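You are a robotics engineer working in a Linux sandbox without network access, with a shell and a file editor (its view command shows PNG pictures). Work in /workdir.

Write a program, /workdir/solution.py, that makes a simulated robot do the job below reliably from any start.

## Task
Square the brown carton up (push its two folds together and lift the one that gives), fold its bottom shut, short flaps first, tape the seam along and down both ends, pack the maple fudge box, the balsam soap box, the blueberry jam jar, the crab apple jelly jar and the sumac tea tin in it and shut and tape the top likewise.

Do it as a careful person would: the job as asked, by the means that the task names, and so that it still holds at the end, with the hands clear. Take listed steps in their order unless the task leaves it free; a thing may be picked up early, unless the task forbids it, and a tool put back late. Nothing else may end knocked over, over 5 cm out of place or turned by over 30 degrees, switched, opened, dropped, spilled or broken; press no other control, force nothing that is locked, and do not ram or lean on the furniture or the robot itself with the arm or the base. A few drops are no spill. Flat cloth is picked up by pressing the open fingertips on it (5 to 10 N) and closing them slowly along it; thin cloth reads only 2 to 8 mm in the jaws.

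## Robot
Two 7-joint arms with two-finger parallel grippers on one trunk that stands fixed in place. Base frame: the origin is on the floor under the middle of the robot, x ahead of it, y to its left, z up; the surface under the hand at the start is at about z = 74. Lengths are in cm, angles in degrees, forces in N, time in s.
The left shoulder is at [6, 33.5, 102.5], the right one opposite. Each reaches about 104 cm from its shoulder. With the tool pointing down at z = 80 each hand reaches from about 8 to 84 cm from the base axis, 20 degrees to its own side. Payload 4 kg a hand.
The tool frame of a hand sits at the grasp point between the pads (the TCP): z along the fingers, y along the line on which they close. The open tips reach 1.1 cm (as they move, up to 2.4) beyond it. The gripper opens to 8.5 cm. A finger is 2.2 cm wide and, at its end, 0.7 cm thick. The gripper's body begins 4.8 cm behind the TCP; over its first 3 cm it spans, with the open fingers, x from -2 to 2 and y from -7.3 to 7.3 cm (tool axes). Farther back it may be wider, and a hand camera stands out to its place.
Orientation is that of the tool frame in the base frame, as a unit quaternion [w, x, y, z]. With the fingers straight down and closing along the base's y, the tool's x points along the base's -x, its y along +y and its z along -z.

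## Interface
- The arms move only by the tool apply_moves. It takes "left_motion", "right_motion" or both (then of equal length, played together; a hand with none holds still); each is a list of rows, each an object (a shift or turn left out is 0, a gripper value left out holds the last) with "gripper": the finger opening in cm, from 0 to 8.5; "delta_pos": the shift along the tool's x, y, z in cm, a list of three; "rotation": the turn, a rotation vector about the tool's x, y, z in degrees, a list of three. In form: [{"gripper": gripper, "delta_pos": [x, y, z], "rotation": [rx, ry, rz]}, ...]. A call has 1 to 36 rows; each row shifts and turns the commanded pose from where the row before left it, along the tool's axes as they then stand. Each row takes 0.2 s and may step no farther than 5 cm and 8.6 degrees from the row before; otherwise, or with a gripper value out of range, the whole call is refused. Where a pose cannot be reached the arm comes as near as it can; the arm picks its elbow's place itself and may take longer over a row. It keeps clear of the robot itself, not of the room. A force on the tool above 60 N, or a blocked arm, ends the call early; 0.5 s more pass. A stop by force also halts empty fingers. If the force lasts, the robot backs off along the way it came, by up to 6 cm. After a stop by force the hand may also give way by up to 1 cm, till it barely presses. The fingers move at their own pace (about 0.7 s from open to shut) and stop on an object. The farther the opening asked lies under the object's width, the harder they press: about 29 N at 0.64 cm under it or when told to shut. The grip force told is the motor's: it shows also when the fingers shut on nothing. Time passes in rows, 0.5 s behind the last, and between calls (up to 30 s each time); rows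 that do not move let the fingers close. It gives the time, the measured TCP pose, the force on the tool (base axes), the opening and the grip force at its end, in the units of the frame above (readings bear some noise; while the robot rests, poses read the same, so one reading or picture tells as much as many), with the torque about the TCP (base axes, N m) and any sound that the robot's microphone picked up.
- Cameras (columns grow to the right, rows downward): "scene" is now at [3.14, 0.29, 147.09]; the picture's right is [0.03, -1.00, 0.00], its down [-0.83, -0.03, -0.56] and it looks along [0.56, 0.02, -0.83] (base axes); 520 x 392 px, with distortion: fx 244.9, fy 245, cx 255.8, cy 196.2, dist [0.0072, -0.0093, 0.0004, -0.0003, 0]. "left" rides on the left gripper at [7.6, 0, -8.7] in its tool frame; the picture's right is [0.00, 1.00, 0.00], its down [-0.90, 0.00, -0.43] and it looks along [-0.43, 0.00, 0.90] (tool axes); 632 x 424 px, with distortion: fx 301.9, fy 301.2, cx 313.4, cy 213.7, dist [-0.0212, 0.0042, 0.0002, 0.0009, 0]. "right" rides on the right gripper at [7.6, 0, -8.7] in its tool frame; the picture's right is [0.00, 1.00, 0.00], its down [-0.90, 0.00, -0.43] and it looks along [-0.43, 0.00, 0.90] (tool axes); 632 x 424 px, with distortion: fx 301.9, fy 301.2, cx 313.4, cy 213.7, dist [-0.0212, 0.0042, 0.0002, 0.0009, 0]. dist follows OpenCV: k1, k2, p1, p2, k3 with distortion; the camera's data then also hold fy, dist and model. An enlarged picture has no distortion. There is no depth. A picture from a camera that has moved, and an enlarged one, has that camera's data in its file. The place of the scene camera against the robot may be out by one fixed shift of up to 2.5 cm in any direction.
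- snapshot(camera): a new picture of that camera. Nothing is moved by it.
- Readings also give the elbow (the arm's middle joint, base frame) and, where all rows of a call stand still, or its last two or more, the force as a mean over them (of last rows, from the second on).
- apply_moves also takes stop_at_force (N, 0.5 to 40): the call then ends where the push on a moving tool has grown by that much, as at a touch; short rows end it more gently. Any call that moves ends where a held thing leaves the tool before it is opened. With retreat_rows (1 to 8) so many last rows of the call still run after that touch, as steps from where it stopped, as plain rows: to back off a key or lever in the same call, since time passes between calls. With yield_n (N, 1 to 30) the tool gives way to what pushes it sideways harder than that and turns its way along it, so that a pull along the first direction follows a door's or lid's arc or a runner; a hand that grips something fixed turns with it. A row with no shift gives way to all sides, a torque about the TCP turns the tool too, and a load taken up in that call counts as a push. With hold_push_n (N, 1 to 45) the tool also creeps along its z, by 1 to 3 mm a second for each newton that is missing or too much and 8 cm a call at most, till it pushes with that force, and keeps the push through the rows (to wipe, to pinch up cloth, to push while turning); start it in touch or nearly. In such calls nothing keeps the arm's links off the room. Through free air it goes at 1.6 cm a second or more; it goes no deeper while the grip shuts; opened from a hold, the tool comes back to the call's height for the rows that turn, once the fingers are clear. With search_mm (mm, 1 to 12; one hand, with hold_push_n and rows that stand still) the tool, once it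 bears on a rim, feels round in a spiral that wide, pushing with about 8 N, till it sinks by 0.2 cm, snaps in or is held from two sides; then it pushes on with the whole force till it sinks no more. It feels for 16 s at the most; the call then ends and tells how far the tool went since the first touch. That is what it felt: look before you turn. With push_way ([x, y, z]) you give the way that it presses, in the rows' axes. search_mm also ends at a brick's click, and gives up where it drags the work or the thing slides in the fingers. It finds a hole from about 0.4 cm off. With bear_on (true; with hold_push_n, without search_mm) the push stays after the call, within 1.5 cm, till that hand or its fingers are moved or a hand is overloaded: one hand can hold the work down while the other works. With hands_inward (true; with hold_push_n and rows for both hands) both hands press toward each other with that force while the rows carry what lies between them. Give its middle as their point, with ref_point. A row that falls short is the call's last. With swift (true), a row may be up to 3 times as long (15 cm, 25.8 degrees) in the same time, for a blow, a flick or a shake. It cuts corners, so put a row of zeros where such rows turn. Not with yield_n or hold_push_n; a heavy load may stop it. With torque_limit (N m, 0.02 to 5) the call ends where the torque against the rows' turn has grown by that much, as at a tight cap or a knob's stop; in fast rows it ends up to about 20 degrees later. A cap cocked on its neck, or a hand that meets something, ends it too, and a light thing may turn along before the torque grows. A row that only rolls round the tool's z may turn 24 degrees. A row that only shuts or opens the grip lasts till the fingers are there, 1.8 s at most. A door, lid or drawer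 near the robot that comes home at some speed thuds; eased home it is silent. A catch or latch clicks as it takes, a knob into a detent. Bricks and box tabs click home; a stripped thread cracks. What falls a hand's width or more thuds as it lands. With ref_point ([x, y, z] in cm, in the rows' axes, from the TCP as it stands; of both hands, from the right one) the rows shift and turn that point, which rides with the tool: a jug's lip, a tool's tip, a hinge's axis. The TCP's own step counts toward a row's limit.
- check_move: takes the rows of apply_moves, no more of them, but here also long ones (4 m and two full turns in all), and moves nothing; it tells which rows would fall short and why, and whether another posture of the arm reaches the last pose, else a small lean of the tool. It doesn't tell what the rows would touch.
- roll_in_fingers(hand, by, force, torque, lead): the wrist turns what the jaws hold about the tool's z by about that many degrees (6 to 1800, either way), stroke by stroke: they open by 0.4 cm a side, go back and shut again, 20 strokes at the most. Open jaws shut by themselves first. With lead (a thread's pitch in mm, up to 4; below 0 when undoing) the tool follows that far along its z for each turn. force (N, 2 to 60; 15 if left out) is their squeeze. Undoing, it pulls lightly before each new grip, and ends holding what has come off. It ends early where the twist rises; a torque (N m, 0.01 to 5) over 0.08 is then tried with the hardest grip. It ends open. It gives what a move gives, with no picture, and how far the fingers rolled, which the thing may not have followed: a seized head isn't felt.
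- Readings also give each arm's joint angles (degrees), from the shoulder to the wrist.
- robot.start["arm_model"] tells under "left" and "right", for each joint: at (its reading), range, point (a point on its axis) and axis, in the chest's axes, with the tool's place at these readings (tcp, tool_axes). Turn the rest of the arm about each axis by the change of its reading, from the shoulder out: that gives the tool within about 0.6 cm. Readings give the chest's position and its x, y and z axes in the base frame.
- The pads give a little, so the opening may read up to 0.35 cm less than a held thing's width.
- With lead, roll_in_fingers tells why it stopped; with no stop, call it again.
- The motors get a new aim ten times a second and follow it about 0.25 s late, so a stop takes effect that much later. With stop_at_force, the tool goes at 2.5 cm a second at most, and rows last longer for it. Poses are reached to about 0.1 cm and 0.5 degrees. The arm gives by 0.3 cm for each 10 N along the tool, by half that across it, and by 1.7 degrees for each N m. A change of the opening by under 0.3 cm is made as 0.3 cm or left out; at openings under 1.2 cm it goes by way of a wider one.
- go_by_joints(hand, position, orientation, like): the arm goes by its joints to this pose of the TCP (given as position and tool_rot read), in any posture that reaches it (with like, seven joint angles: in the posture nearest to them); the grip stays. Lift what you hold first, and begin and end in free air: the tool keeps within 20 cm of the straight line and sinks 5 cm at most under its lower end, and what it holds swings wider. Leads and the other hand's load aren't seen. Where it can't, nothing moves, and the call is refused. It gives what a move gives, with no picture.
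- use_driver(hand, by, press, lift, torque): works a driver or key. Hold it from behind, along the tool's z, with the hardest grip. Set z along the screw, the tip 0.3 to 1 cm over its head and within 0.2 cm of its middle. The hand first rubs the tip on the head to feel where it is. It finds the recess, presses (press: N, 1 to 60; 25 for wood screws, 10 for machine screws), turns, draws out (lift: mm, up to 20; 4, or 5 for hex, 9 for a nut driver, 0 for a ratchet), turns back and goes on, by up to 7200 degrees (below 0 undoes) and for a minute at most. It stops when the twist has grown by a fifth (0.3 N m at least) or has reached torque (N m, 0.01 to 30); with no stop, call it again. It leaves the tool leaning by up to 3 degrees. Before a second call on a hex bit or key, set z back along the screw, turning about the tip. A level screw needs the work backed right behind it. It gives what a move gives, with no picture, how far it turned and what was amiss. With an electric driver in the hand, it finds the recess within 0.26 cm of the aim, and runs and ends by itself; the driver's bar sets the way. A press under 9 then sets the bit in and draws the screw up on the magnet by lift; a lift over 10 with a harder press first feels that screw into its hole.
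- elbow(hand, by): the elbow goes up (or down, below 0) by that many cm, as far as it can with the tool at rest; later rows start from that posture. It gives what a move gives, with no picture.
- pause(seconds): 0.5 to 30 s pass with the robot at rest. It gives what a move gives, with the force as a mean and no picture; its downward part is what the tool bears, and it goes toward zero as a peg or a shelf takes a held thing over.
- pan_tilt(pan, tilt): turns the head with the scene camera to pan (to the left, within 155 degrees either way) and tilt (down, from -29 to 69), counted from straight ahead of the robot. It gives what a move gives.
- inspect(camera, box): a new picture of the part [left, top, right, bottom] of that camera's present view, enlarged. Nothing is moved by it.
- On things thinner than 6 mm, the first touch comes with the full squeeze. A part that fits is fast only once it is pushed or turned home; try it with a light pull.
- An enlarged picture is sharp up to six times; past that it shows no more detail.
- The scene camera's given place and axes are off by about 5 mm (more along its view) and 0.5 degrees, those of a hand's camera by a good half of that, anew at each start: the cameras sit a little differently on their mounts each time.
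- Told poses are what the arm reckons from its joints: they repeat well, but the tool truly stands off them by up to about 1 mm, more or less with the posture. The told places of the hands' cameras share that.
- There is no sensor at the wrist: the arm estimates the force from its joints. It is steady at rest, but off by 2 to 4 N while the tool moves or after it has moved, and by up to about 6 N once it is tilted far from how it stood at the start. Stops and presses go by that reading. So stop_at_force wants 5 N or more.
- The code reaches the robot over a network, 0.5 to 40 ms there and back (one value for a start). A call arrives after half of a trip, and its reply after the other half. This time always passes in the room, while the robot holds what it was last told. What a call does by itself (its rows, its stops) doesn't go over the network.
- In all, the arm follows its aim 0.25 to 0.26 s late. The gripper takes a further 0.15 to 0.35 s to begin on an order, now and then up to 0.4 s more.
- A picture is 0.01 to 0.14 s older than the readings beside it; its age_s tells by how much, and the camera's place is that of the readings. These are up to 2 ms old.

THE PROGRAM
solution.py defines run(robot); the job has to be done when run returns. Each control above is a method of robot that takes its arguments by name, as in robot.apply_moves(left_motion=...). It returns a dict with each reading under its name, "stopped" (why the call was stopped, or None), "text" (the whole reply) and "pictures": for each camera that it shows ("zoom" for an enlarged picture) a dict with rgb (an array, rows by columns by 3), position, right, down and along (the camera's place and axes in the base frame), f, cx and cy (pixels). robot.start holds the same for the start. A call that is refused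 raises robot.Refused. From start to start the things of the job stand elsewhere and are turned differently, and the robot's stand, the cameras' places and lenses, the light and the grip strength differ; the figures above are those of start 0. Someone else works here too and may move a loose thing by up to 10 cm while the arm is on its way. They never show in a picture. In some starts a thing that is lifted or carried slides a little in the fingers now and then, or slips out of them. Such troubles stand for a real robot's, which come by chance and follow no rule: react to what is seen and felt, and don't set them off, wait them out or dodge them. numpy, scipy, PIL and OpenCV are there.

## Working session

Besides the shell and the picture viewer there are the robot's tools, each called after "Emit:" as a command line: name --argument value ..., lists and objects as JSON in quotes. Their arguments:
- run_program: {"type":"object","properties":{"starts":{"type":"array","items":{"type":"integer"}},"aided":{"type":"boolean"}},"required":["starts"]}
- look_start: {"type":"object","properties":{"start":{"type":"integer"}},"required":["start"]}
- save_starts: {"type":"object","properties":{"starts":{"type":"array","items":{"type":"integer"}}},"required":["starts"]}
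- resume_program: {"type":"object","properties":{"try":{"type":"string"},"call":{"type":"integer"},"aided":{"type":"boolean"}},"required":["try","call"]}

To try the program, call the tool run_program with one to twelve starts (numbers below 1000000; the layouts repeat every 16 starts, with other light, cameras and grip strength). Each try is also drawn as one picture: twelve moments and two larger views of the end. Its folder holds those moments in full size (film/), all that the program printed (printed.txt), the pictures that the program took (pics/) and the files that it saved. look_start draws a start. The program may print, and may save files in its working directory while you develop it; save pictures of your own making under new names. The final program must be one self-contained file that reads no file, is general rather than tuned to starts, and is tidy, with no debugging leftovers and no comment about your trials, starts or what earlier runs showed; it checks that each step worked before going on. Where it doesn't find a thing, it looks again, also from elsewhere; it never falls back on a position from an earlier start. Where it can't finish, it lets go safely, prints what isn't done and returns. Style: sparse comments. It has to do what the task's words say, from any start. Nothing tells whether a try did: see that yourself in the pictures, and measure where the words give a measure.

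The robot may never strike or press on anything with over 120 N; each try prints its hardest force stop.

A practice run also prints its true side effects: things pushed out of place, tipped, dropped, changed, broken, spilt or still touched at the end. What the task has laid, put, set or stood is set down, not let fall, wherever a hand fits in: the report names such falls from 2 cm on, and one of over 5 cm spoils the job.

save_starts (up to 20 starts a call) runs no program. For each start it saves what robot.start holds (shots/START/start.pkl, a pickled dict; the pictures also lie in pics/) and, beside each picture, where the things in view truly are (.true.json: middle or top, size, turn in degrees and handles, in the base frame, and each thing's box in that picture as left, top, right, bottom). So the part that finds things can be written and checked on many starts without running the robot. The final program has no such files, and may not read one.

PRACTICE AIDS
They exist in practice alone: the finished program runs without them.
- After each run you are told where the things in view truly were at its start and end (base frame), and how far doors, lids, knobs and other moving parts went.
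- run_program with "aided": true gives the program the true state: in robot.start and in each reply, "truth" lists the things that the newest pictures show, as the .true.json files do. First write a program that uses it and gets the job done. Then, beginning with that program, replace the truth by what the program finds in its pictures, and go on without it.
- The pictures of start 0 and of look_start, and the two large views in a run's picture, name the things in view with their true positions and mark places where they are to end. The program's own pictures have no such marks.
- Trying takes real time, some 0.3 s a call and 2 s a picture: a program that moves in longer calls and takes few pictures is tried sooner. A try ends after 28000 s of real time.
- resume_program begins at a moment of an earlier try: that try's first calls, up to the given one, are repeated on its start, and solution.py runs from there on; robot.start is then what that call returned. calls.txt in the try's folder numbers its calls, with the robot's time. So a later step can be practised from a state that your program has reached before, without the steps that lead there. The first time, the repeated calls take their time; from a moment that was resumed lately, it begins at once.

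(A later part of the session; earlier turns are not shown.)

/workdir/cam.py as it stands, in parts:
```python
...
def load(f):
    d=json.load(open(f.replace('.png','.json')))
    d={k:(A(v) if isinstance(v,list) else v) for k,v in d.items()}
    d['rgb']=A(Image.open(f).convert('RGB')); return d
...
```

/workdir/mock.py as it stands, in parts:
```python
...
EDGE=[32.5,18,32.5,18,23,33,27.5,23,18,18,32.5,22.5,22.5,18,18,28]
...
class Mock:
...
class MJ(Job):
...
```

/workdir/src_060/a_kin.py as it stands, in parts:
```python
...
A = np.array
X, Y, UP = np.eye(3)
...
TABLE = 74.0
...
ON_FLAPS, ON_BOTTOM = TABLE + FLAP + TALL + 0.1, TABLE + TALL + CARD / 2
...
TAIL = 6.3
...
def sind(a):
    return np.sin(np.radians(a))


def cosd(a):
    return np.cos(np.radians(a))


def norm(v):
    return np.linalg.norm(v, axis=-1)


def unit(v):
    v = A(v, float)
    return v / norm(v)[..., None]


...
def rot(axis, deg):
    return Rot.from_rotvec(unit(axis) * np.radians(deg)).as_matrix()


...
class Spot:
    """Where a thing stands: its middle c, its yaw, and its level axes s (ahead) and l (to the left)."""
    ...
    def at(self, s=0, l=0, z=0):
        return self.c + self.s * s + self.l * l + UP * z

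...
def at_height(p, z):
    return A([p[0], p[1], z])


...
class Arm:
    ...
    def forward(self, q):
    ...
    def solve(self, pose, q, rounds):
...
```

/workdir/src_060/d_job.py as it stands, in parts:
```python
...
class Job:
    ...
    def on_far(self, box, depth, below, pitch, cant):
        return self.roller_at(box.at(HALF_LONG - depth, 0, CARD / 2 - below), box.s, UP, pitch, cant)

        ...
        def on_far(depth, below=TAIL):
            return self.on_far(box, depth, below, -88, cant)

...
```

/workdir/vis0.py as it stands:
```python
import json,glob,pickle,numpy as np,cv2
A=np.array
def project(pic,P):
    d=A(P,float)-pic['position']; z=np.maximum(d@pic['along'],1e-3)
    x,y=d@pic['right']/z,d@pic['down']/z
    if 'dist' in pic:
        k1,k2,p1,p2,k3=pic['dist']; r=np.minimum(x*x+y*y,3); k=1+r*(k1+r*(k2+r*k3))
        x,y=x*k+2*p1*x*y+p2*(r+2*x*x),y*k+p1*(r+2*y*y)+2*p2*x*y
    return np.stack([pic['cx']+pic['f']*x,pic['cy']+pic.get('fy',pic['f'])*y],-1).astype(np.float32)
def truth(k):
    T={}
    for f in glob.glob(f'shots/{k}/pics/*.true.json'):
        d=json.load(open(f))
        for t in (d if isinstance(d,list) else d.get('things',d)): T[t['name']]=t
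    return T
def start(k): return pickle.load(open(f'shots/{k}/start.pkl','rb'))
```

```bash
cd /workdir && cat mock.py && cat mall.sh && cat b.py && cat src/dev_run.py && cat ed.py && cat t_leaf2.py
```

```text
import sys,time,copy,vis0,traceback
src=''.join(open('src/'+f).read() for f in ('a_kin.py','b_hands.py','c_eyes.py','d_job.py'))
exec(compile(src,'all.py','exec')); open('all.py','w').write(src)
EDGE=[32.5,18,32.5,18,23,33,27.5,23,18,18,32.5,22.5,22.5,18,18,28]
FOOT={0:(85,-20,0),2:(85,-10,0),5:(78,-15,0),6:(73,-15,0),10:(83,-25,0),15:(77,-10,0)}
import json,os
LAY=json.load(open('layouts.json')) if os.path.exists('layouts.json') else {}
class Refused(Exception): pass
class Mock:
    Refused=Refused
    def __init__(s,k):
        s.k=k; s.start=vis0.start(k); s.arm={h:Arm(s.start,h) for h in HANDS}
        s.q={h:np.radians([s.start[h+'_joint angles']]) for h in HANDS}
        s.cmd={h:tuple(x[0] for x in s.arm[h].forward(s.q[h])[:2]) for h in HANDS}
        s.gap={h:8.5 for h in HANDS}; s.calls=0; s.shut={h:0 for h in HANDS}; s.rows=0; s.swings=0; s.log={}; s.worst={}; s.stage=''; s.job=None
    def reply(s,**kw):
        r={'stopped':None,'heard':'rip snap',**kw}
        for h in HANDS:
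            x,y,z,w=Rot.from_matrix(s.cmd[h][1]).as_quat()
            r.update({h+'_position':s.cmd[h][0].tolist(),h+'_tool_rot':[w,x,y,z],h+'_force':[0,0,0],h+'_torque':[0,0,0],h+'_finger_gap':s.gap[h]+0.2,h+'_grip_force':20*s.shut[h],h+'_joint angles':np.degrees(s.q[h][0]).tolist()})
        s.calls+=1
        return r
    def note(s,key,v):
        d=s.log.setdefault(s.stage,{}); d[key]=min(d.get(key,99),v)
    def watch(s):
        H=s.job.hands; B={h:H.balls(h,s.q[h])[0] for h in HANDS}
        G=norm(B['left'][:,None]-B['right'])-BALL_RADII-BALL_RADII[:,None]
        s.note('hands',min(G[:10].min(),G[:,:10].min())); G[:10]=99; G[:,:10]=99; s.note('arms',G.min())
        if G.min()<s.log[s.stage].get('arms',99)+1e-9: s.worst[s.stage]=(np.unravel_index(G.argmin(),G.shape),[f.lineno for f in traceback.extract_stack() if f.name in ('shut','tape','lock','square','attempt','pack')][-1:],{h:np.degrees(s.q[h][0]).round().astype(int).tolist() for h in HANDS})
        for h in HANDS:
            b=B[h]
            s.note('post',min((np.hypot(norm(b[:-2,:2]-f),np.maximum(b[:-2,2]-t,0))-r-BALL_RADII[:-2]).min() for f,t,r in POSTS))
            s.note('low',(b[5:,2]-BALL_RADII[5:]).min()-74)
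            s.note('room',np.degrees(np.minimum(s.q[h]-s.arm[h].low,s.arm[h].high-s.q[h])).min())
            rm=np.degrees(np.minimum(s.q[h]-s.arm[h].low,s.arm[h].high-s.q[h]))[0]
            if rm.min()<=s.log[s.stage]['room']: s.worst[s.stage+'room']=(h,int(rm.argmin())+1,s.cmd[h][0].round().tolist(),s.cmd[h][1][:,2].round(1).tolist(),[f.name for f in traceback.extract_stack()][2:-3][-4:])
            s.note('-strain',-s.arm[h].strain(s.q[h])[0])
            if 'leaflet' in H.blocks:
                c,ax,hf=H.blocks['leaflet']; s.note('leaf',(norm(np.maximum(np.abs((b-c)@ax)-hf,0))-BALL_RADII).min())
    def apply_moves(s,left_motion=None,right_motion=None,**kw):
        M={h:m for h,m in (('left',left_motion),('right',right_motion)) if m}
        n=len(next(iter(M.values()))); assert n<=36
        for i in range(n):
            for h,m in M.items():
                r=m[i]; p,R=s.cmd[h]
                assert norm(A(r['delta_pos']))<=5 and norm(A(r['rotation']))<=8.6
                s.cmd[h]=p+R@r['delta_pos'],R@Rot.from_rotvec(np.radians(r['rotation'])).as_matrix()
                if 'gripper' in r: s.shut[h]=r['gripper']<s.gap[h]
                s.gap[h]=r.get('gripper',s.gap[h])
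                s.q[h],ok=s.arm[h].solve(s.cmd[h],s.q[h],12)
                if not ok[0]:
                    print('   SHORT',s.stage,h,s.cmd[h][0].round(1),s.cmd[h][1][:,2].round(2),np.degrees(s.q[h][0]).round())
                    return s.reply(**{h+' hand out of reach':1})
            s.rows+=1
            if i%2==0 or i==n-1: s.watch()
        return s.reply()
    def go_by_joints(s,hand,position,orientation,like):
        w,x,y,z=orientation; s.cmd[hand]=A(position),Rot.from_quat([x,y,z,w]).as_matrix()
        s.q[hand],ok=s.arm[hand].solve(s.cmd[hand],np.radians([like]),20); assert ok[0]
        s.swings+=1
        return s.reply()
class Eyes(Eyes):
    def __init__(s,robot,hands):
        super().__init__(robot,hands); s.k=robot.k; T=s.T=vis0.truth(s.k); s.T.update(LAY.get(str(s.k),{}))
        c=T['brown carton']; y0=c['yaw']+90
        front=Spot(at_height(c['centre'],TABLE),y0); s.F=Spot(front.at(l=-8.5),y0)
        if 'red tape gun' in T: g=Spot(at_height(T['red tape gun']['centre'],GUN_LEVEL),T['red tape gun']['yaw'])
        else: g=Spot(at_height(front.c+[3,-42,0],GUN_LEVEL),y0+5)
        s.G=Spot(g.at(-8.5,-2.0),g.yaw)
    def face(s,p): pass
    def from_hand(s,h): pass
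    def sure(s,f,l=0): return f[0] if f else s.F
    def flat_from_above(s,depth=0): return s.F
    def leaflet(s):
        T=s.T
        if 'carton leaflet' in T: L=Spot(at_height(T['carton leaflet']['centre'],TABLE),T['carton leaflet']['yaw']+90); return Spot(L.at(-8.9),L.yaw)
        return Spot([*FOOT[s.k][:2],TABLE],0)
    def borders(s,th): return Spot([EDGE[s.k],0,TABLE],0),Spot([0,LEFT[s.k],TABLE],-90)
    def goods(s,g): return g if g is not GOODS else {n:Spot(at_height(s.T[n]['centre'],TABLE),s.T[n]['yaw']) for n in GOODS}
    def good(s,n,g): return g[n]
    def flat(s,p): return p
    def gun(s,p): return p
    def gun_from_above(s): return s.G
    def carton(s,p,*a,**k): return p,1
    def taped(s,box):
        peek = box.at(HALF_LONG + 3, 0, 3.5), leaning(box.s, 0)
        s.hands.travel('right', [shifted(peek, UP * 5), peek], gap=8.5); s.hands.go(right=peek); s.hands.back_off('right'); return True
    def gun_in_hand(s): return np.zeros(4)
    def between_fingers(s,*a): pass
    def in_carton(s,*a): pass
def fit(*a,**k): return None
LEFT=[47,36,58,58,42,52,58,52,42,52,42,58,42,42,42,45]
class MJ(Job):
    def expect(s,ok,t,k=Trouble):
        if 'reach' in t or 'free place' in t or 'tape does' in t or 'packed' in t: Job.expect(s,ok,t)
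    def shift_flat(s,by): s.eyes.F=Spot(s.flat.at(l=by),s.flat.yaw); s.moved.append('flat+%.1f'%by); Job.shift_flat(s,by)
    def feel_wall(s,pose_at,sign): s.hands.go(right=pose_at(0)); return 0
    def set_aside(s,n):
        a=s.goods[n].c; Job.set_aside(s,n); s.moved.append('%s%s>%s'%(n[:4],a[:2].round().astype(int).tolist(),s.goods[n].c[:2].round().astype(int).tolist()))
def why(H,hand,poses):
    for n in range(1,len(poses)+1):
        if not len(H.rate(hand,poses[:n])[0]):
            return '%s pose %d/%d %s z%s x%s alone:%d'%(hand,n,len(poses),poses[n-1][0].round(1),poses[n-1][1][:,2].round(2),poses[n-1][1][:,0].round(2),len(H.rate(hand,poses[n-1:n])[0]))
    return hand+' reachable; cost %.1f'%H.cost(hand,poses)
def best(s,options):
    try: return Job.best(s,options)
    except Trouble:
        for o in options[:6]: print('      ',*[why(s.hands,h,o[h]) for h in HANDS if h in o])
        raise
MJ.best=best
_travel=Hands.travel
def travel(s,hand,poses,gap=None):
    try: return _travel(s,hand,poses,gap)
    except Trouble:
        print('      ',why(s,hand,poses),'clear',s.clearance(hand,s.rate(hand,poses)[0][:4]).round(1) if len(s.rate(hand,poses)[0]) else '',s.clearance(hand,s.joints(hand)[None])); raise
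Hands.travel=travel
if __name__=='__main__':
  for k in map(int,sys.argv[1:]):
    r=Mock(k); j=r.job=MJ(r); j.moved=[]; t0=time.time(); res='ok'
    for name,step in j.steps():
        r.stage=name
        try: step()
        except Trouble as t: res='FAIL %s: %s'%(name,t); break
    print(k,res,'work',j.work.c[:2].round(1),round(j.work.yaw),'calls',r.calls,'rows',r.rows,'swings',r.swings,'T~%d'%(r.rows*0.2+r.swings*4.5+(r.calls-r.swings)*0.6),'cpu %.0f'%(time.time()-t0),*j.moved)
    lim={'hands':-2.5,'arms':1,'post':3,'low':6,'-strain':-99,'room':5,'leaf':2}
    for st,d in r.log.items():
        bad={a:round(float(v),1) for a,v in d.items() if v<lim[a]}
        if bad: print('    ',st,bad,r.worst[st+'room'] if 'room' in bad else '',*([[int(i) for i in r.worst[st][0]],r.worst[st][1],r.worst[st][2]] if 'arms' in bad and os.environ.get('V') else []))
(python3 mock.py 0 1 2 3 4 5 6 7 > /tmp/a.txt & python3 mock.py 8 9 10 11 12 13 14 15 > /tmp/b.txt; wait; cat /tmp/a.txt /tmp/b.txt)
#!/usr/bin/env python3
"""b.py [final] [eyes=dev|real] [from=RUN:STEP] [last=N] [snap=1,2] [box=l,t,r,b] [x=extra.py]"""
import sys,glob,pickle,base64,ast
o=dict(a.split('=') if '=' in a else (a,1) for a in sys.argv[1:])
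rd=lambda f:open('src/'+f).read()
if 'final' in o: s=rd('a_kin.py')+rd('b_hands.py')+rd('c_eyes.py')+rd('d_job.py')
else:
    e=rd('dev_eyes.py') if o.get('eyes','real')=='dev' else rd('c_eyes.py')+rd('dev_check.py')
    s=rd('a_kin.py')+rd('b_hands.py')+e+rd('d_job.py')+rd('dev_run.py')
    if 'x' in o: s+=open(o['x']).read()
    state,first=None,0
    if 'from' in o:
        run,first=o['from'].split(':'); first=int(first); d=sorted(glob.glob(f'runs/{run}*'))[-1]
        raw=open(f'{d}/state{first}.pkl','rb').read(); state=base64.b64encode(raw).decode()
        print('resume',d,'call',pickle.loads(raw)['calls'])
    ints=lambda k:[int(x) for x in o[k].split(',')] if k in o else []
    s+=f"\n\nSTATE={state!r}\nFIRST,LAST={first},{int(o.get('last',99))}\nSNAP={ints('snap')}\nTRUTH={ints('truth')}\nBOX={ints('box')}\n"
ast.parse(s); open('solution.py','w').write(s)


import base64, json, pickle, sys, time, traceback
LOG = open('log.txt', 'w')
TT = {}
CALLS = [0]


def log(*a):
    print(*a, file=LOG, flush=True)


def keep(kind, r, T=None):
    for cam, pic in r['pictures'].items():
        pic = dict(pic)
        pic['png'] = cv2.imencode('.png', pic.pop('rgb')[..., ::-1])[1].tobytes()
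        with open('data.pkl', 'ab') as f:
            pickle.dump({'kind': kind, 'cam': cam, 'call': CALLS[0], 'pic': pic, 'truth': r.get('truth'),
                         'now': {k: v for k, v in r.items() if k not in ('pictures', 'truth', 'text')}}, f)


def brief(truth):
    T = {t['name'].replace('brown carton ', ''): t for t in truth or []}
    c = T.get('brown carton')
    ab = lambda n: ''.join(w[0] for w in n.split())
    return (('%s %s/%s ' % (c['centre'], round(c['yaw']), c['tilt']) if c else '') +
            ' '.join('%s=%.0f' % (ab(n), t['now']) for n, t in sorted(T.items()) if 'now' in t and ('lap' in n or n == 'left wall')))


class Counted:
    def __init__(self, robot):
        self._r, self.start, self.Refused, self.step = robot, robot.start, robot.Refused, -1

    def __getattr__(self, name):
        f = getattr(self._r, name)

        def call(**kw):
            CALLS[0] += 1
            where = [fr for fr in traceback.extract_stack()[:-1] if fr.name not in ('move', 'go', 'swing', 'grip', 'bear', 'lift_off', 'roll', 'travel', 'see', 'park', 'carry_gun', 'runs')][-1]
            try:
                r = f(**kw)
            except self.Refused as e:
                log(CALLS[0], name, 'REFUSED', str(e)[:150])
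                raise
            if r.get('truth'):
                TT.update({t['name']: dict(t, call=CALLS[0]) for t in r['truth']})
            if name in ('snapshot', 'inspect'):
                keep([fr.name for fr in traceback.extract_stack()[:-1] if fr.name not in ('wide', 'close_up', 'from_hand', '<listcomp>')][-1], r)
                return r
            hs = [h for h in HANDS if h + '_motion' in kw or kw.get('hand') == h]
            text = ' '.join('%s%s F%s g%.1f/%.0f' % (h[0], np.round(r[h + '_position'], 1).tolist(), np.round(r[h + '_force']).astype(int).tolist(), r[h + '_finger_gap'], r[h + '_grip_force']) for h in hs).replace(', ', ',')
            log(CALLS[0], 't%.0f' % r.get('time_s', 0), '%s:%d' % (where.name, where.lineno), name[:4], text, r.get('stopped') or '', r.get('heard') or '',
                *[k for k in r if 'reach' in k], *(['q%s' % np.round(r[h + '_joint angles']).astype(int).tolist() for h in hs] if name != 'apply_moves' or any('reach' in k for k in r) else []), *(['like%s' % np.round(kw['like']).astype(int).tolist()] if 'like' in kw and np.abs(A(kw['like']) - r[hs[0] + '_joint angles']).max() > 8 else []), brief(r.get('truth')) if not hs or (self.step in TRUTH) else '')
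            if name == 'apply_moves' and self.step in SNAP:
                CALLS[0] += 1
                s = self._r.inspect(camera='scene', box=BOX) if BOX else self._r.snapshot(camera='scene')
                log('   ', CALLS[0], brief(s.get('truth')))
            return r
        return call


def run(robot):
    robot = Counted(robot)
    job = Job(robot)
    if STATE:
        st = pickle.loads(base64.b64decode(STATE))
        CALLS[0] = st['calls']
        fix = lambda v: Spot(*v[1:]) if isinstance(v, tuple) and len(v) and isinstance(v[0], str) and v[0] == 'Spot' else {k: fix(x) for k, x in v.items()} if isinstance(v, dict) else tuple(map(fix, v)) if isinstance(v, tuple) else v
        job.__dict__.update(fix(st['job'])); job.eyes.__dict__.update(fix(st['eyes']))
        job.eyes.picture['rgb'] = np.zeros((392, 520, 3), np.uint8)
        job.hands.blocks, job.hands.aim = st['blocks'], st['aim']
    for i, (name, step) in enumerate(job.steps()):
        if not FIRST <= i <= LAST:
            continue
        robot.step = i
        flat = lambda v: ('Spot', v.c, v.yaw) if isinstance(v, Spot) else {k: flat(x) for k, x in v.items()} if isinstance(v, dict) else tuple(map(flat, v)) if isinstance(v, tuple) else v
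        part = lambda o: flat({k: v for k, v in o.__dict__.items() if k not in ('hands', 'eyes', 'robot', 'picture')} | ({'picture': dict(o.picture, rgb=None)} if hasattr(o, 'picture') else {}))
        pickle.dump({'calls': CALLS[0], 'job': part(job), 'eyes': part(job.eyes), 'blocks': job.hands.blocks, 'aim': job.hands.aim}, open('state%d.pkl' % i, 'wb'))
        log('=== step', i, name, 'after call', CALLS[0])
        try:
            job.do(step) if hasattr(job, 'do') else step()
        except (Trouble, robot.Refused) as trouble:
            print('Stopped in step', i, name, ':', trouble, 'line', traceback.extract_tb(sys.exc_info()[2])[-2].lineno, 'call', CALLS[0])
            log('STOP', trouble)
            robot.snapshot(camera='scene')
            job.let_go()
            break
        except Exception:
            log(traceback.format_exc())
            print('CRASH in step', i, traceback.format_exc()[-300:])
            break
    else:
        i += 1
        pickle.dump({'calls': CALLS[0], 'job': part(job), 'eyes': part(job.eyes), 'blocks': job.hands.blocks, 'aim': job.hands.aim}, open('state%d.pkl' % (LAST + 1), 'wb'))
        print('done; calls', CALLS[0], 'cpu %.0f' % time.process_time())
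    robot.snapshot(camera='scene')


def peek(job, hand='right'):
    hands, box = job.hands, job.box
    for end in (1, -1):
        pose = box.at(end * (HALF_LONG + 3), 0, 3.5), leaning(end * box.s, 0)
        try:
            hands.travel(hand, [shifted(pose, UP * 5), pose], gap=8.5)
            hands.go(**{hand: pose})
            r = hands.robot.snapshot(camera=hand)
            cv2.imwrite('peek%d_%d.png' % (CALLS[0], end), r['pictures'][hand]['rgb'][..., ::-1])
            hands.go(**{hand: shifted(pose, UP * 5)})
        except Trouble as t:
            log('PEEK', t)
    hands.park(hand)
    v = job.eyes.close_up(box, HALF_LONG + 3, HALF_WIDE + 3, box.c[2])
class F:
    def __init__(s,f): s.f='src/'+f if '/' not in f else f; s.s=open(s.f).read()
    def __call__(s,a,b,n=1):
        assert s.s.count(a)==n,(s.s.count(a),a)
        s.s=s.s.replace(a,b); open(s.f,'w').write(s.s)
    def cut(s,a,b,new):
        i=s.s.index(a); j=s.s.index(b,i) if b else len(s.s); s.s=s.s[:i]+new+s.s[j:]; open(s.f,'w').write(s.s)
from fp import *
import vis0,pickle
exec(open('src/b_hands.py').read())
for d in sorted(glob.glob('runs/05[578]_start*')):
    k=int(d[-2:])%16; T=vis0.truth(k)
    if 'carton leaflet' not in T: continue
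    L=tspot(T,'carton leaflet'); arm=Arm(vis0.start(k),'right')
    ax=rot(UP,L.yaw)@rot(Y,28); c=L.c+ax[:,2]*14.9
    dist=lambda p:norm(np.maximum(np.abs((p-c)@ax)-[0.15,21,14.9],0))
    for e in load(d[5:]):
        n=e['now']
        if e['kind']=='gun_in_hand' and n['right_position'][0]>54 and n['right_position'][1]>-10:
            q=np.radians([n['right_joint angles']]); p,R,_,_=arm.forward(q)
            if abs(R[0][2,0])<0.9: continue
            p=p[0]-UP*8.3
            for _ in range(3): q,ok=arm.solve((p,R[0]),q,10)
            _,_,pts,a=arm.forward(q); w=pts[0,5]; a=a[0,5]
            seg=A([w+a*t for t in np.linspace(-2.5,2.5,5)]); fore=A([w+(pts[0,3]-w)*t for t in np.linspace(0.2,1,9)])
            print(d[5:],k,e['call'],'cant %.0f'%np.degrees(np.arcsin(-R[0][2,2])),'wrist',L.local(w).round(1),'centre %.1f seg %.1f fore %.1f'%(dist(w),dist(seg).min(),dist(fore).min()),'axis',(a@ax).round(1))
```

```bash
cd /workdir && python3 -c "
import json
L=json.load(open('layouts.json'))
print(type(L), len(L))
k=list(L)[0] if isinstance(L,dict) else 0
print(L[k])
"; cat t_leaf.py; cat fp.py; ls runs | tail -30; nproc
```

```text
<class 'dict'> 12
{'red tape gun': {'name': 'red tape gun', 'centre': [61.6, -58.7, 76.9], 'size': [30.7, 12.5, 5.8], 'yaw': 22.0, 'tilt': 0, 'foot_top_z': [74.0, 79.8], 'handles': [[53.6, -63.8, 76.9]]}}
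from fp import *
import vis0,re
SH=('other',[A([[s,l,z] for l in (-21,21) for s,z in ((0,0),(13.9,26.3))])],[])
out={}
for d in sorted(glob.glob('runs/06[01]_start*')):
    k=int(d[-2:]); T=vis0.truth(k%16)
    n=[f.split('/')[-1][:-4] for f in sorted(glob.glob(d+'/pics/0[0-3]*scene.png'))][2]
    v=View(pic(d[5:],n)); r=[fit([v],sh,tiles(range(58,95,12),range(-40,21,12)),6,25) for sh in (LEAFLET_SHAPE,SH)]
    t=''
    if 'carton leaflet' in T: L=tspot(T,'carton leaflet'); t=(L.c[:2].round(1),L.yaw)
    print(k%16,[(s.c[:2].round(1),round(s.yaw),round(float(sc),2)) for s,sc in r],t)
from vt import *
import json,glob
def pic(run,name):
    f=glob.glob(f'runs/{run}/pics/{name}.png')[0]; j=json.load(open(f[:-4]+'.json'))
    j={k:(A(v) if isinstance(v,list) else v) for k,v in j.items()}; j['rgb']=cv2.imread(f)[...,::-1].copy(); return j
057_start71
058_start72
058_start73
058_start74
058_start75
058_start76
058_start77
058_start78
058_start79
059_start67
059_start70
059_start74
059_start77
060_start80
060_start81
060_start82
060_start83
060_start84
060_start85
060_start86
060_start87
061_start88
061_start89
061_start90
061_start91
061_start92
061_start93
061_start94
061_start95
062_start89
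2
```

```bash
cd /workdir && ls runs/061_start89 runs/061_start89/film; cat runs/061_start89/printed.txt; ls runs/062_start89; cat vis0.py; cat vt.py; python3 t_leaf.py
```

```text
runs/061_start89:
calls.txt
film
film.png
pics
printed.txt
solution.py

runs/061_start89/film:
00_0s.png
01_8s.png
02_40s.png
03_50s.png
04_74s.png
05_98s.png
06_134s.png
07_161s.png
08_199s.png
09_256s.png
10_335s.png
11_399s.png
Stopped while taping the bottom: the tape gun is held up: stopped in row 5 (right hand): the arm was blocked (forearm on something outside); the commanded pose is now the measured one.
Not done: taping the bottom, turning the carton over, packing, shutting the top, taping the top.
calls.txt
film
film.png
log.txt
pics
printed.txt
solution.py
start.pkl
import json,glob,pickle,numpy as np,cv2
A=np.array
def project(pic,P):
    d=A(P,float)-pic['position']; z=np.maximum(d@pic['along'],1e-3)
    x,y=d@pic['right']/z,d@pic['down']/z
    if 'dist' in pic:
        k1,k2,p1,p2,k3=pic['dist']; r=np.minimum(x*x+y*y,3); k=1+r*(k1+r*(k2+r*k3))
        x,y=x*k+2*p1*x*y+p2*(r+2*x*x),y*k+p1*(r+2*y*y)+2*p2*x*y
    return np.stack([pic['cx']+pic['f']*x,pic['cy']+pic.get('fy',pic['f'])*y],-1).astype(np.float32)
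def truth(k):
    T={}
    for f in glob.glob(f'shots/{k}/pics/*.true.json'):
        d=json.load(open(f))
        for t in (d if isinstance(d,list) else d.get('things',d)): T[t['name']]=t
    return T
def start(k): return pickle.load(open(f'shots/{k}/start.pkl','rb'))
import sys,time,vis0
from data import load,sheet
exec(''.join(open('src/'+f).read() for f in ('a_kin.py','c_eyes.py')))
def tspot(T,n):
    t=T[n]
    if n=='brown carton':
        f=Spot(at_height(t['centre'],TABLE),t['yaw']+90); return Spot(f.at(l=-8.5),f.yaw)
    if n=='red tape gun':
        g=Spot(at_height(t['centre'],GUN_LEVEL),t['yaw']); return Spot(g.at(-8.9,-1.67),g.yaw)
    if n=='carton leaflet':
        L=Spot(at_height(t['centre'],TABLE),t['yaw']+90); return Spot(L.at(-9.65),L.yaw)
    return Spot(at_height(t['centre'],TABLE),t['yaw'])
def draw(im,v,shape,spot,col=(255,255,0)):
    for c in shape[1]+shape[2]:
        p,n=v.outline(c,spot,60); px=v.project(spot.c+p@rot(UP,spot.yaw).T)
        for q in px: cv2.circle(im,(int(round(q[0]*8)),int(round(q[1]*8))),5,col,-1,cv2.LINE_AA,3)
def tbox(T,z):
    g=lambda n:A(T['brown carton'+n]['centre']) if 'brown carton'+n in T else None
    f=g(''); yaw=T['brown carton']['yaw']
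    if g(' back wall') is not None: c=(f+g(' back wall'))/2
    elif g(' left wall') is not None and g(' right wall') is not None: c=(g(' left wall')+g(' right wall'))/2
    else:
        w=g(' left wall') if g(' left wall') is not None else g(' right wall'); s=frame(yaw)[0]
        if w is None: return None
        c=w-s*12*np.sign((w-f)@s)
    return Spot(at_height(c,z),wrap(yaw-45,180)+45)
0 [(array([ 84.1, -18.8]), 0, 0.65), (array([ 84.4, -18.5]), -1, 0.65)] 
1 [(array([ 67.7, -32.6]), -1, 0.62), (array([ 67.6, -32.1]), -1, 0.62)] (array([ 68.2, -33. ]), 0.0)
2 [(array([ 82.8, -11.2]), -2, 0.62), (array([ 83.2, -11. ]), -2, 0.61)] 
3 [(array([ 68.2, -12.4]), -3, 0.63), (array([ 69. , -12.1]), -5, 0.58)] (array([ 70.5, -13.1]), -4.0)
4 [(array([ 74. , -21.2]), -9, 0.62), (array([ 74.4, -21.1]), -9, 0.65)] (array([ 73.7, -22.4]), -8.0)
5 [(array([ 76.3, -10.8]), -8, 0.61), (array([ 77.1, -10.6]), -8, 0.69)] 
6 [(array([ 74.9, -16.5]), 9, 0.51), (array([ 74.8, -16.6]), 8, 0.58)] 
7 [(array([ 73.1, -18.1]), -1, 0.62), (array([ 73.7, -18.2]), 0, 0.63)] (array([ 73.2, -18. ]), 0.0)
8 [(array([ 69.7, -37.6]), -7, 0.5), (array([ 69.6, -37.5]), -6, 0.56)] (array([ 67.7, -34.6]), -6.0)
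9 [(array([ 64.6, -13.6]), -17, 0.57), (array([ 64.7, -13.9]), -14, 0.63)] (array([ 62.3, -15.3]), -16.0)
10 [(array([ 83.7, -27.5]), -1, 0.62), (array([ 84.1, -27.1]), 0, 0.6)] 
11 [(array([ 66.1, -16.2]), 4, 0.63), (array([ 66.6, -16. ]), 5, 0.7)] (array([ 68. , -15.1]), 5.0)
12 [(array([63.6, -2.8]), -5, 0.59), (array([63.8, -2.9]), -5, 0.68)] (array([62.6, -2.9]), -6.0)
13 [(array([ 70.5, -12.6]), 2, 0.59), (array([ 71.2, -12.6]), 2, 0.57)] (array([ 69. , -11.2]), 3.0)
14 [(array([ 63.5, -21.6]), -16, 0.57), (array([ 64.2, -21.3]), -16, 0.67)] (array([ 62.9, -23.3]), -15.0)
15 [(array([74.7, -1.5]), 6, 0.52), (array([75.5, -1.2]), 5, 0.57)] 
```

```bash
cd /workdir && python3 - <<'E'
import vis0
for k in range(16):
    T=vis0.truth(k)
    print(k, T.get('carton leaflet'))
E
tail -5 runs/062_start89/log.txt | cut -c1-400; cat runs/062_start89/printed.txt | cut -c1-1500; cat x_blk.py
```

```text
0 None
1 {'name': 'carton leaflet', 'centre': [77.9, -33.0, 87.3], 'size': [42.0, 19.3, 26.5], 'yaw': -90.0, 'tilt': 0, 'foot_top_z': [74.0, 100.5], 'box': [-9, 223, 265, 430]}
2 None
3 {'name': 'carton leaflet', 'centre': [80.1, -13.8, 87.3], 'size': [42.0, 19.3, 26.5], 'yaw': -94.0, 'tilt': 0, 'foot_top_z': [74.0, 100.5], 'box': [-8, 285, 260, 430]}
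4 {'name': 'carton leaflet', 'centre': [83.3, -23.7, 87.3], 'size': [42.0, 19.3, 26.5], 'yaw': -98.0, 'tilt': 0, 'foot_top_z': [74.0, 100.5], 'box': [-9, 266, 221, 430]}
5 None
6 None
7 {'name': 'carton leaflet', 'centre': [82.9, -18.0, 87.3], 'size': [42.0, 19.3, 26.5], 'yaw': -90.0, 'tilt': 0, 'foot_top_z': [74.0, 100.5], 'box': [-8, 279, 205, 386]}
8 {'name': 'carton leaflet', 'centre': [77.3, -35.6, 87.3], 'size': [42.0, 19.3, 26.5], 'yaw': -96.0, 'tilt': 0, 'foot_top_z': [74.0, 100.5], 'box': [-9, 265, 165, 379]}
9 {'name': 'carton leaflet', 'centre': [71.6, -18.0, 87.3], 'size': [42.0, 19.3, 26.5], 'yaw': -106.0, 'tilt': 0, 'foot_top_z': [74.0, 100.5], 'box': [-9, 232, 171, 430]}
10 None
11 {'name': 'carton leaflet', 'centre': [77.6, -14.3, 87.3], 'size': [42.0, 19.3, 26.5], 'yaw': -85.0, 'tilt': 0, 'foot_top_z': [74.0, 100.5], 'box': [-9, 253, 201, 377]}
12 {'name': 'carton leaflet', 'centre': [72.2, -3.9, 87.3], 'size': [42.0, 19.3, 26.5], 'yaw': -96.0, 'tilt': 0, 'foot_top_z': [74.0, 100.5], 'box': [-9, 202, 168, 379]}
13 {'name': 'carton leaflet', 'centre': [78.6, -10.7, 87.3], 'size': [42.0, 19.3, 26.5], 'yaw': -87.0, 'tilt': 0, 'foot_top_z': [74.0, 100.5], 'box': [10, 273, 296, 431]}
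14 {'name': 'carton leaflet', 'centre': [72.2, -25.8, 87.3], 'size': [42.0, 19.3, 26.5], 'yaw': -105.0, 'tilt': 0, 'foot_top_z': [74.0, 100.5], 'box': [-9, 238, 41, 333]}
15 None
{'stopped': 'stopped in row 5 (right hand): the arm was blocked (forearm on something outside); the commanded pose is now the measured one', 'time_s': 372.0, 'left_position': [34.91, -7.96, 94.97], 'left_tool_rot': [0.256, -0.252, 0.932, 0.056], 'left_force': [0.3, 2.2, 5.2], 'left_torque': [-0.27, -0.12, -0.23], 'left_finger_gap': 7.16, 'left_grip_force': 1.7, 'left_joint angles': [46.4, 42.2, -46.4, 85.4, 56.4, 85.8, 45.3], 'left_elbow': [25.81, 13.29, 134.0], 'right_position': [59.08, 6.21, 105.48], 'right_tool_rot': [0.346, -0.605, 0.362, 0.619], 'right_force': [1.8, 1.3, -3.8], 'right_torque': [-0.3, 0.34, 0.26], 'right_finger_gap': 2.2, 'right_grip_force': 31.6, 'right_joint angles': [-1.5, 78.4, -50.6, 36.6, -38.9, 93.2, -79.6], 'right_elbow': [47.11, -34.79, 111.39], "right joints allow a turn about the tool's z of": [100.0, -270.0], 'the right forearm leant on something, up to 18 N': '', 'chest position': [-0.01, 0.01, 102.48], 'chest axes': [[1.0, 0.0, 0.0001], [0.0, 1.0, -0.0001], [-0.0001, 0.0001, 1.0]], 'head pan, tilt': [-5.0, 56.9], 'stops so far': 1, 'stopped in row 5 (right hand)': 'the arm was blocked (forearm on something outside); the commanded pose is now the measured one'}
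[('brown carton', [38.1, 4.3, 87.6], -150.0, [24.0, 10.1, 0.4]), ('brown carton right wall', [31.6, -9.4, 87.6], None, None), ('brown carton back wall', [46.2, -11.0, 87.6], None, None), ('brown carton left wall', [52.7, 2.7, 87.6], None, None)]


def run(robot):
    s = robot.start
    print({k: v for k, v in s.items() if k not in ('pictures', 'truth', 'text', 'arm_model')})
    pickle.dump({k: v for k, v in s.items() if k != 'pictures'}, open('start.pkl', 'wb'))
    robot.pan_tilt(pan=-22, tilt=40)
    r = robot.snapshot(camera='scene')
    r = robot.inspect(camera='scene', box=[170, 120, 420, 310])
    print([(t['name'], t.get('centre'), t.get('yaw'), t.get('size')) for t in r['truth'] if 'leaf' in t['name'] or t['name'] == 'brown carton' or 'wall' in t['name']])
```

View /workdir/runs/061_start89/film/10_335s.png

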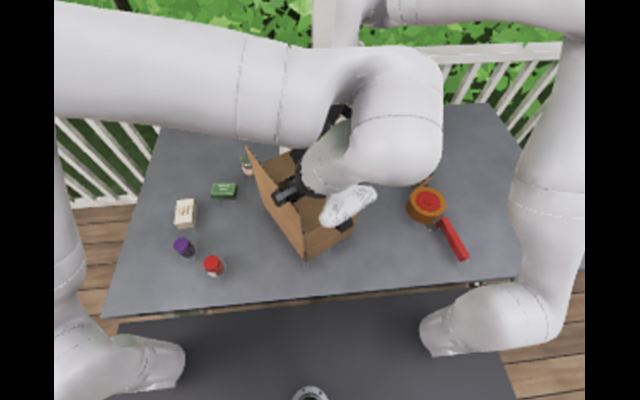

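```bash
cd /workdir && cat > t_leaf3.py <<'E'
import sys
from mock import *
def trueleaf(k):
    T=vis0.truth(k); t=T['carton leaflet']; L=Spot(at_height(t['centre'],TABLE),t['yaw']+90); return Spot(L.at(-9.65),L.yaw)
def dist(L,p):
    ax=rot(UP,L.yaw)@rot(Y,28); c=L.c+ax[:,2]*14.9
    out=np.abs((p-c)@ax)-[0.15,21,14.9]
    return norm(np.maximum(out,0))
def housing(w,a):
    u=unit(np.cross(a,[0.3,0.5,0.1])); v=np.cross(a,u)
    return A([w+a*t+r*(u*cosd(f)+v*sind(f)) for t,r in ((-5.5,0),(-5.5,1.5),(-5.3,3),(-4,3.6),(-2,3.6),(0,3.6),(2,3.6),(4,3.6),(5.3,3),(5.5,1.5),(5.5,0)) for f in range(0,360,20)])
def signed(L,P):
    ax=rot(UP,L.yaw)@rot(Y,28); c=L.c+ax[:,2]*14.9
    loc=(P-c)@ax; d=dist(L,P)
    inside=(loc[:,0]>0)&(np.abs(loc[:,1])<21)&(loc[:,2]<14.9)
    return np.where(inside,-np.minimum(loc[:,0],14.9-loc[:,2]),d).min()
if __name__=='__main__':
  for k in (9,12,14,1,8,11,13,3):
    r=Mock(k); j=MJ(r); L=trueleaf(k); arm=j.hands.arm['right']
    print('layout',k,'edge',EDGE[k],'leaf',L.c[:2].round(1),L.yaw)
    for x in (40,41.5,43,45,47):
        if x<EDGE[k]+15: continue
        out=''
        for z in (ON_FLAPS,ON_BOTTOM):
            box=Spot([x,-10+0.95*(49-x),z],19.5+1.5*(49-x))
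            for cant in (0,6,12,16,20):
                pose=j.on_far(box,-1.2,TAIL,-88,cant)
                q,ok=arm.solve(pose,np.radians([[-1.5,78.4,-50.6,36.6,-38.9,93.2,-79.6]]),40)
                _,_,pts,a=arm.forward(q)
                out+=' %5.1f/%4.1f%s'%(signed(L,housing(pts[0,5],a[0,5])),dist(L,pts[0,5]),' ' if ok[0] else '!')
            out+=' |'
        print('  x',x,out)
E
python3 t_leaf3.py
```

```text
layout 9 edge 18 leaf [ 62.3 -15.3] -16.0
  x 40    0.5/ 5.6    3.3/ 9.1    6.5/12.5    8.7/14.7   10.8/16.9  |  -3.0/ 1.3   -0.4/ 4.1    2.2/ 7.1    4.2/ 9.1    5.9/11.1  |
  x 41.5   -0.6/ 4.8    2.2/ 8.3    5.6/11.6    7.7/13.8    9.9/16.0  |  -4.4/ 0.0   -1.8/ 2.7    0.8/ 5.6    2.6/ 7.5    4.5/ 9.6  |
  x 43   -1.0/ 4.4    1.7/ 7.7    4.9/11.0    7.0/13.1    9.1/15.2  |  -5.7/ 1.2   -3.2/ 1.3   -0.5/ 4.1    1.2/ 6.1    3.0/ 8.2  |
  x 45   -0.8/ 4.6    1.7/ 7.5    4.6/10.5    6.5/12.5    8.4/14.4  |  -7.1/ 2.9   -4.7/ 0.2   -2.3/ 2.5   -0.5/ 4.7    1.0/ 6.7  |
  x 47   -0.4/ 5.4    2.0/ 7.8    4.5/10.4    6.3/12.2    8.0/14.0  |  -7.1/ 4.4   -5.0/ 1.9   -2.8/ 2.1   -1.3/ 3.9    0.1/ 5.8  |
layout 12 edge 22.5 leaf [62.6 -2.9] -6.0
  x 40   -0.1/ 5.0    2.4/ 8.4    5.6/11.7    7.7/13.8    9.7/15.8  |  -3.8/ 0.3   -1.3/ 2.9    1.0/ 5.6    2.7/ 7.5    4.3/ 9.4  |
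  x 41.5   -0.9/ 4.6    1.9/ 7.9    5.1/11.2    7.1/13.2    9.1/15.2  |  -4.8/ 0.4   -2.4/ 1.9    0.0/ 4.5    1.5/ 6.4    3.2/ 8.3  |
  x 43   -0.8/ 4.4    1.7/ 7.6    4.7/10.8    6.7/12.8    8.6/14.7  |  -5.8/ 1.3   -3.4/ 0.9   -1.1/ 3.5    0.4/ 5.4    2.1/ 7.4  |
  x 45   -0.8/ 4.6    1.7/ 7.5    4.5/10.5    6.4/12.4    8.2/14.2  |  -6.3/ 2.6   -4.4/ 0.1   -2.2/ 2.4   -0.7/ 4.4    0.6/ 6.3  |
  x 47    1.3/ 6.4    1.9/ 8.0    4.5/10.4    6.3/12.2    7.9/13.9  |   1.2/ 5.4   -3.5/ 2.6   -2.6/ 2.1   -1.3/ 3.9    0.0/ 5.7  |
layout 14 edge 18 leaf [ 62.9 -23.3] -15.0
  x 40    2.8/ 7.5    5.5/10.7    8.3/14.0   10.4/16.3   12.4/18.4  |  -0.7/ 3.5    1.7/ 6.3    4.5/ 9.3    6.4/11.3    8.2/13.3  |
  x 41.5    1.4/ 6.3    4.1/ 9.6    7.1/13.0    9.2/15.2   11.3/17.4  |  -2.1/ 2.2    0.3/ 4.9    3.0/ 7.8    4.9/ 9.8    6.7/11.8  |
  x 43    0.1/ 5.4    2.9/ 8.8    6.0/12.1    8.2/14.3   10.3/16.4  |  -3.4/ 0.9   -0.9/ 3.6    1.6/ 6.4    3.5/ 8.3    5.3/10.3  |
  x 45   -1.0/ 4.5    1.9/ 7.9    5.1/11.2    7.2/13.3    9.2/15.3  |  -5.0/ 0.5   -2.6/ 1.9   -0.0/ 4.6    1.6/ 6.5    3.4/ 8.5  |
  x 47   -0.8/ 4.4    1.7/ 7.5    4.7/10.6    6.6/12.6    8.5/14.5  |  -6.3/ 2.0   -4.0/ 0.2   -1.6/ 3.0   -0.0/ 5.0    1.5/ 7.0  |
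layout 1 edge 18 leaf [ 68.2 -33. ] 0.0
  x 40    6.0/10.5    8.2/13.1   10.7/15.9   12.3/17.8   14.0/19.7  |   2.4/ 6.6    4.6/ 9.1    7.0/11.6    8.6/13.3   10.1/15.0  |
  x 41.5    5.2/ 9.7    7.4/12.3    9.8/15.1   11.5/17.1   13.2/19.0  |   1.6/ 5.8    3.8/ 8.2    6.1/10.7    7.6/12.3    9.2/14.0  |
  x 43    4.5/ 9.0    6.7/11.6    9.0/14.4   10.7/16.3   12.4/18.2  |   0.9/ 5.1    3.1/ 7.4    5.3/ 9.8    6.7/11.4    8.3/13.0  |
  x 45    3.6/ 8.2    5.7/10.8    8.0/13.6    9.7/15.5   11.4/17.3  |   0.0/ 4.3    2.1/ 6.5    4.2/ 8.7    5.6/10.3    7.1/11.8  |
  x 47    2.8/ 7.4    4.9/10.1    7.1/12.9    8.9/14.8   10.6/16.6  |  -0.6/ 3.5    1.2/ 5.6    3.2/ 7.7    4.6/ 9.2    5.9/10.6  |
layout 8 edge 18 leaf [ 67.7 -34.6] -6.0
  x 40    7.1/11.6    9.5/14.3   12.0/17.2   13.7/19.3   15.5/21.3  |   3.5/ 7.7    5.9/10.4    8.4/13.0   10.1/15.0   11.8/16.9  |
  x 41.5    6.1/10.6    8.5/13.3   10.9/16.2   12.6/18.2   14.4/20.2  |   2.5/ 6.7    4.8/ 9.3    7.3/11.9    8.9/13.7   10.6/15.5  |
  x 43    5.1/ 9.7    7.5/12.3    9.9/15.3   11.6/17.2   13.4/19.2  |   1.5/ 5.8    3.8/ 8.3    6.2/10.8    7.8/12.5    9.4/14.3  |
  x 45    3.9/ 8.5    6.2/11.2    8.6/14.2   10.3/16.1   12.2/18.0  |   0.3/ 4.6    2.5/ 7.0    4.8/ 9.4    6.4/11.1    7.9/12.8  |
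  x 47    2.7/ 7.4    5.0/10.3    7.4/13.2    9.2/15.1   11.0/17.0  |  -0.7/ 3.5    1.3/ 5.8    3.5/ 8.1    5.0/ 9.7    6.5/11.3  |
layout 11 edge 22.5 leaf [ 68.  -15.1] 5.0
  x 40    5.9/10.4    8.1/12.9   10.4/15.6   12.0/17.5   13.5/19.2  |   2.4/ 6.5    4.5/ 8.9    6.7/11.2    8.2/12.8    9.6/14.3  |
  x 41.5    5.4/ 9.9    7.5/12.3    9.7/15.0   11.3/16.8   12.9/18.7  |   1.8/ 6.0    3.9/ 8.2    6.0/10.5    7.5/12.0    9.0/13.6  |
  x 43    4.9/ 9.4    6.9/11.8    9.1/14.5   10.7/16.3   12.3/18.1  |   1.3/ 5.5    3.3/ 7.7    5.4/ 9.9    6.8/11.3    8.2/12.8  |
  x 45    4.2/ 8.8    6.2/11.2    8.4/13.9    9.9/15.6   11.5/17.4  |   0.7/ 4.9    2.6/ 7.0    4.6/ 9.1    5.9/10.4    7.2/11.8  |
  x 47    3.6/ 8.3    5.6/10.7    7.7/13.3    9.3/15.1   10.9/16.8  |   0.1/ 4.4    2.0/ 6.3    3.8/ 8.3    5.1/ 9.6    6.3/10.9  |
layout 13 edge 18 leaf [ 69.  -11.2] 3.0
  x 40    6.9/11.4    9.1/13.8   11.4/16.5   13.0/18.4   14.5/20.1  |   3.3/ 7.5    5.5/ 9.9    7.8/12.3    9.3/13.9   10.8/15.5  |
  x 41.5    6.3/10.8    8.4/13.2   10.7/15.8   12.2/17.7   13.8/19.5  |   2.7/ 6.9    4.8/ 9.2    7.0/11.5    8.5/13.1   10.0/14.7  |
  x 43    5.7/10.2    7.7/12.6   10.0/15.2   11.5/17.0   13.1/18.8  |   2.1/ 6.3    4.2/ 8.5    6.3/10.8    7.7/12.3    9.2/13.8  |
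  x 45    4.9/ 9.4    6.9/11.8    9.1/14.5   10.6/16.3   12.2/18.0  |   1.4/ 5.6    3.3/ 7.7    5.4/ 9.9    6.7/11.3    8.1/12.7  |
  x 47    4.2/ 8.8    6.2/11.2    8.3/13.8    9.9/15.6   11.4/17.3  |   0.7/ 5.0    2.6/ 7.0    4.5/ 9.0    5.8/10.4    7.1/11.7  |
layout 3 edge 18 leaf [ 70.5 -13.1] -4.0
  x 40    7.7/12.2   10.1/14.8   12.5/17.6   14.2/19.6   15.8/21.4  |   4.1/ 8.3    6.4/10.9    8.9/13.5   10.5/15.3   12.2/17.0  |
  x 41.5    6.8/11.3    9.1/13.8   11.5/16.7   13.1/18.6   14.9/20.5  |   3.1/ 7.4    5.5/ 9.9    7.8/12.4    9.4/14.2   11.1/15.9  |
  x 43    5.9/10.4    8.1/13.0   10.5/15.8   12.1/17.7   13.9/19.6  |   2.3/ 6.5    4.5/ 8.9    6.8/11.4    8.4/13.1   10.0/14.8  |
  x 45    4.7/ 9.3    7.0/11.9    9.3/14.7   10.9/16.6   12.7/18.5  |   1.1/ 5.4    3.4/ 7.8    5.6/10.2    7.1/11.8    8.6/13.4  |
  x 47    3.7/ 8.3    5.9/11.0    8.1/13.8    9.8/15.7   11.6/17.5  |   0.1/ 4.5    2.3/ 6.7    4.4/ 9.0    5.8/10.5    7.3/12.0  |
```

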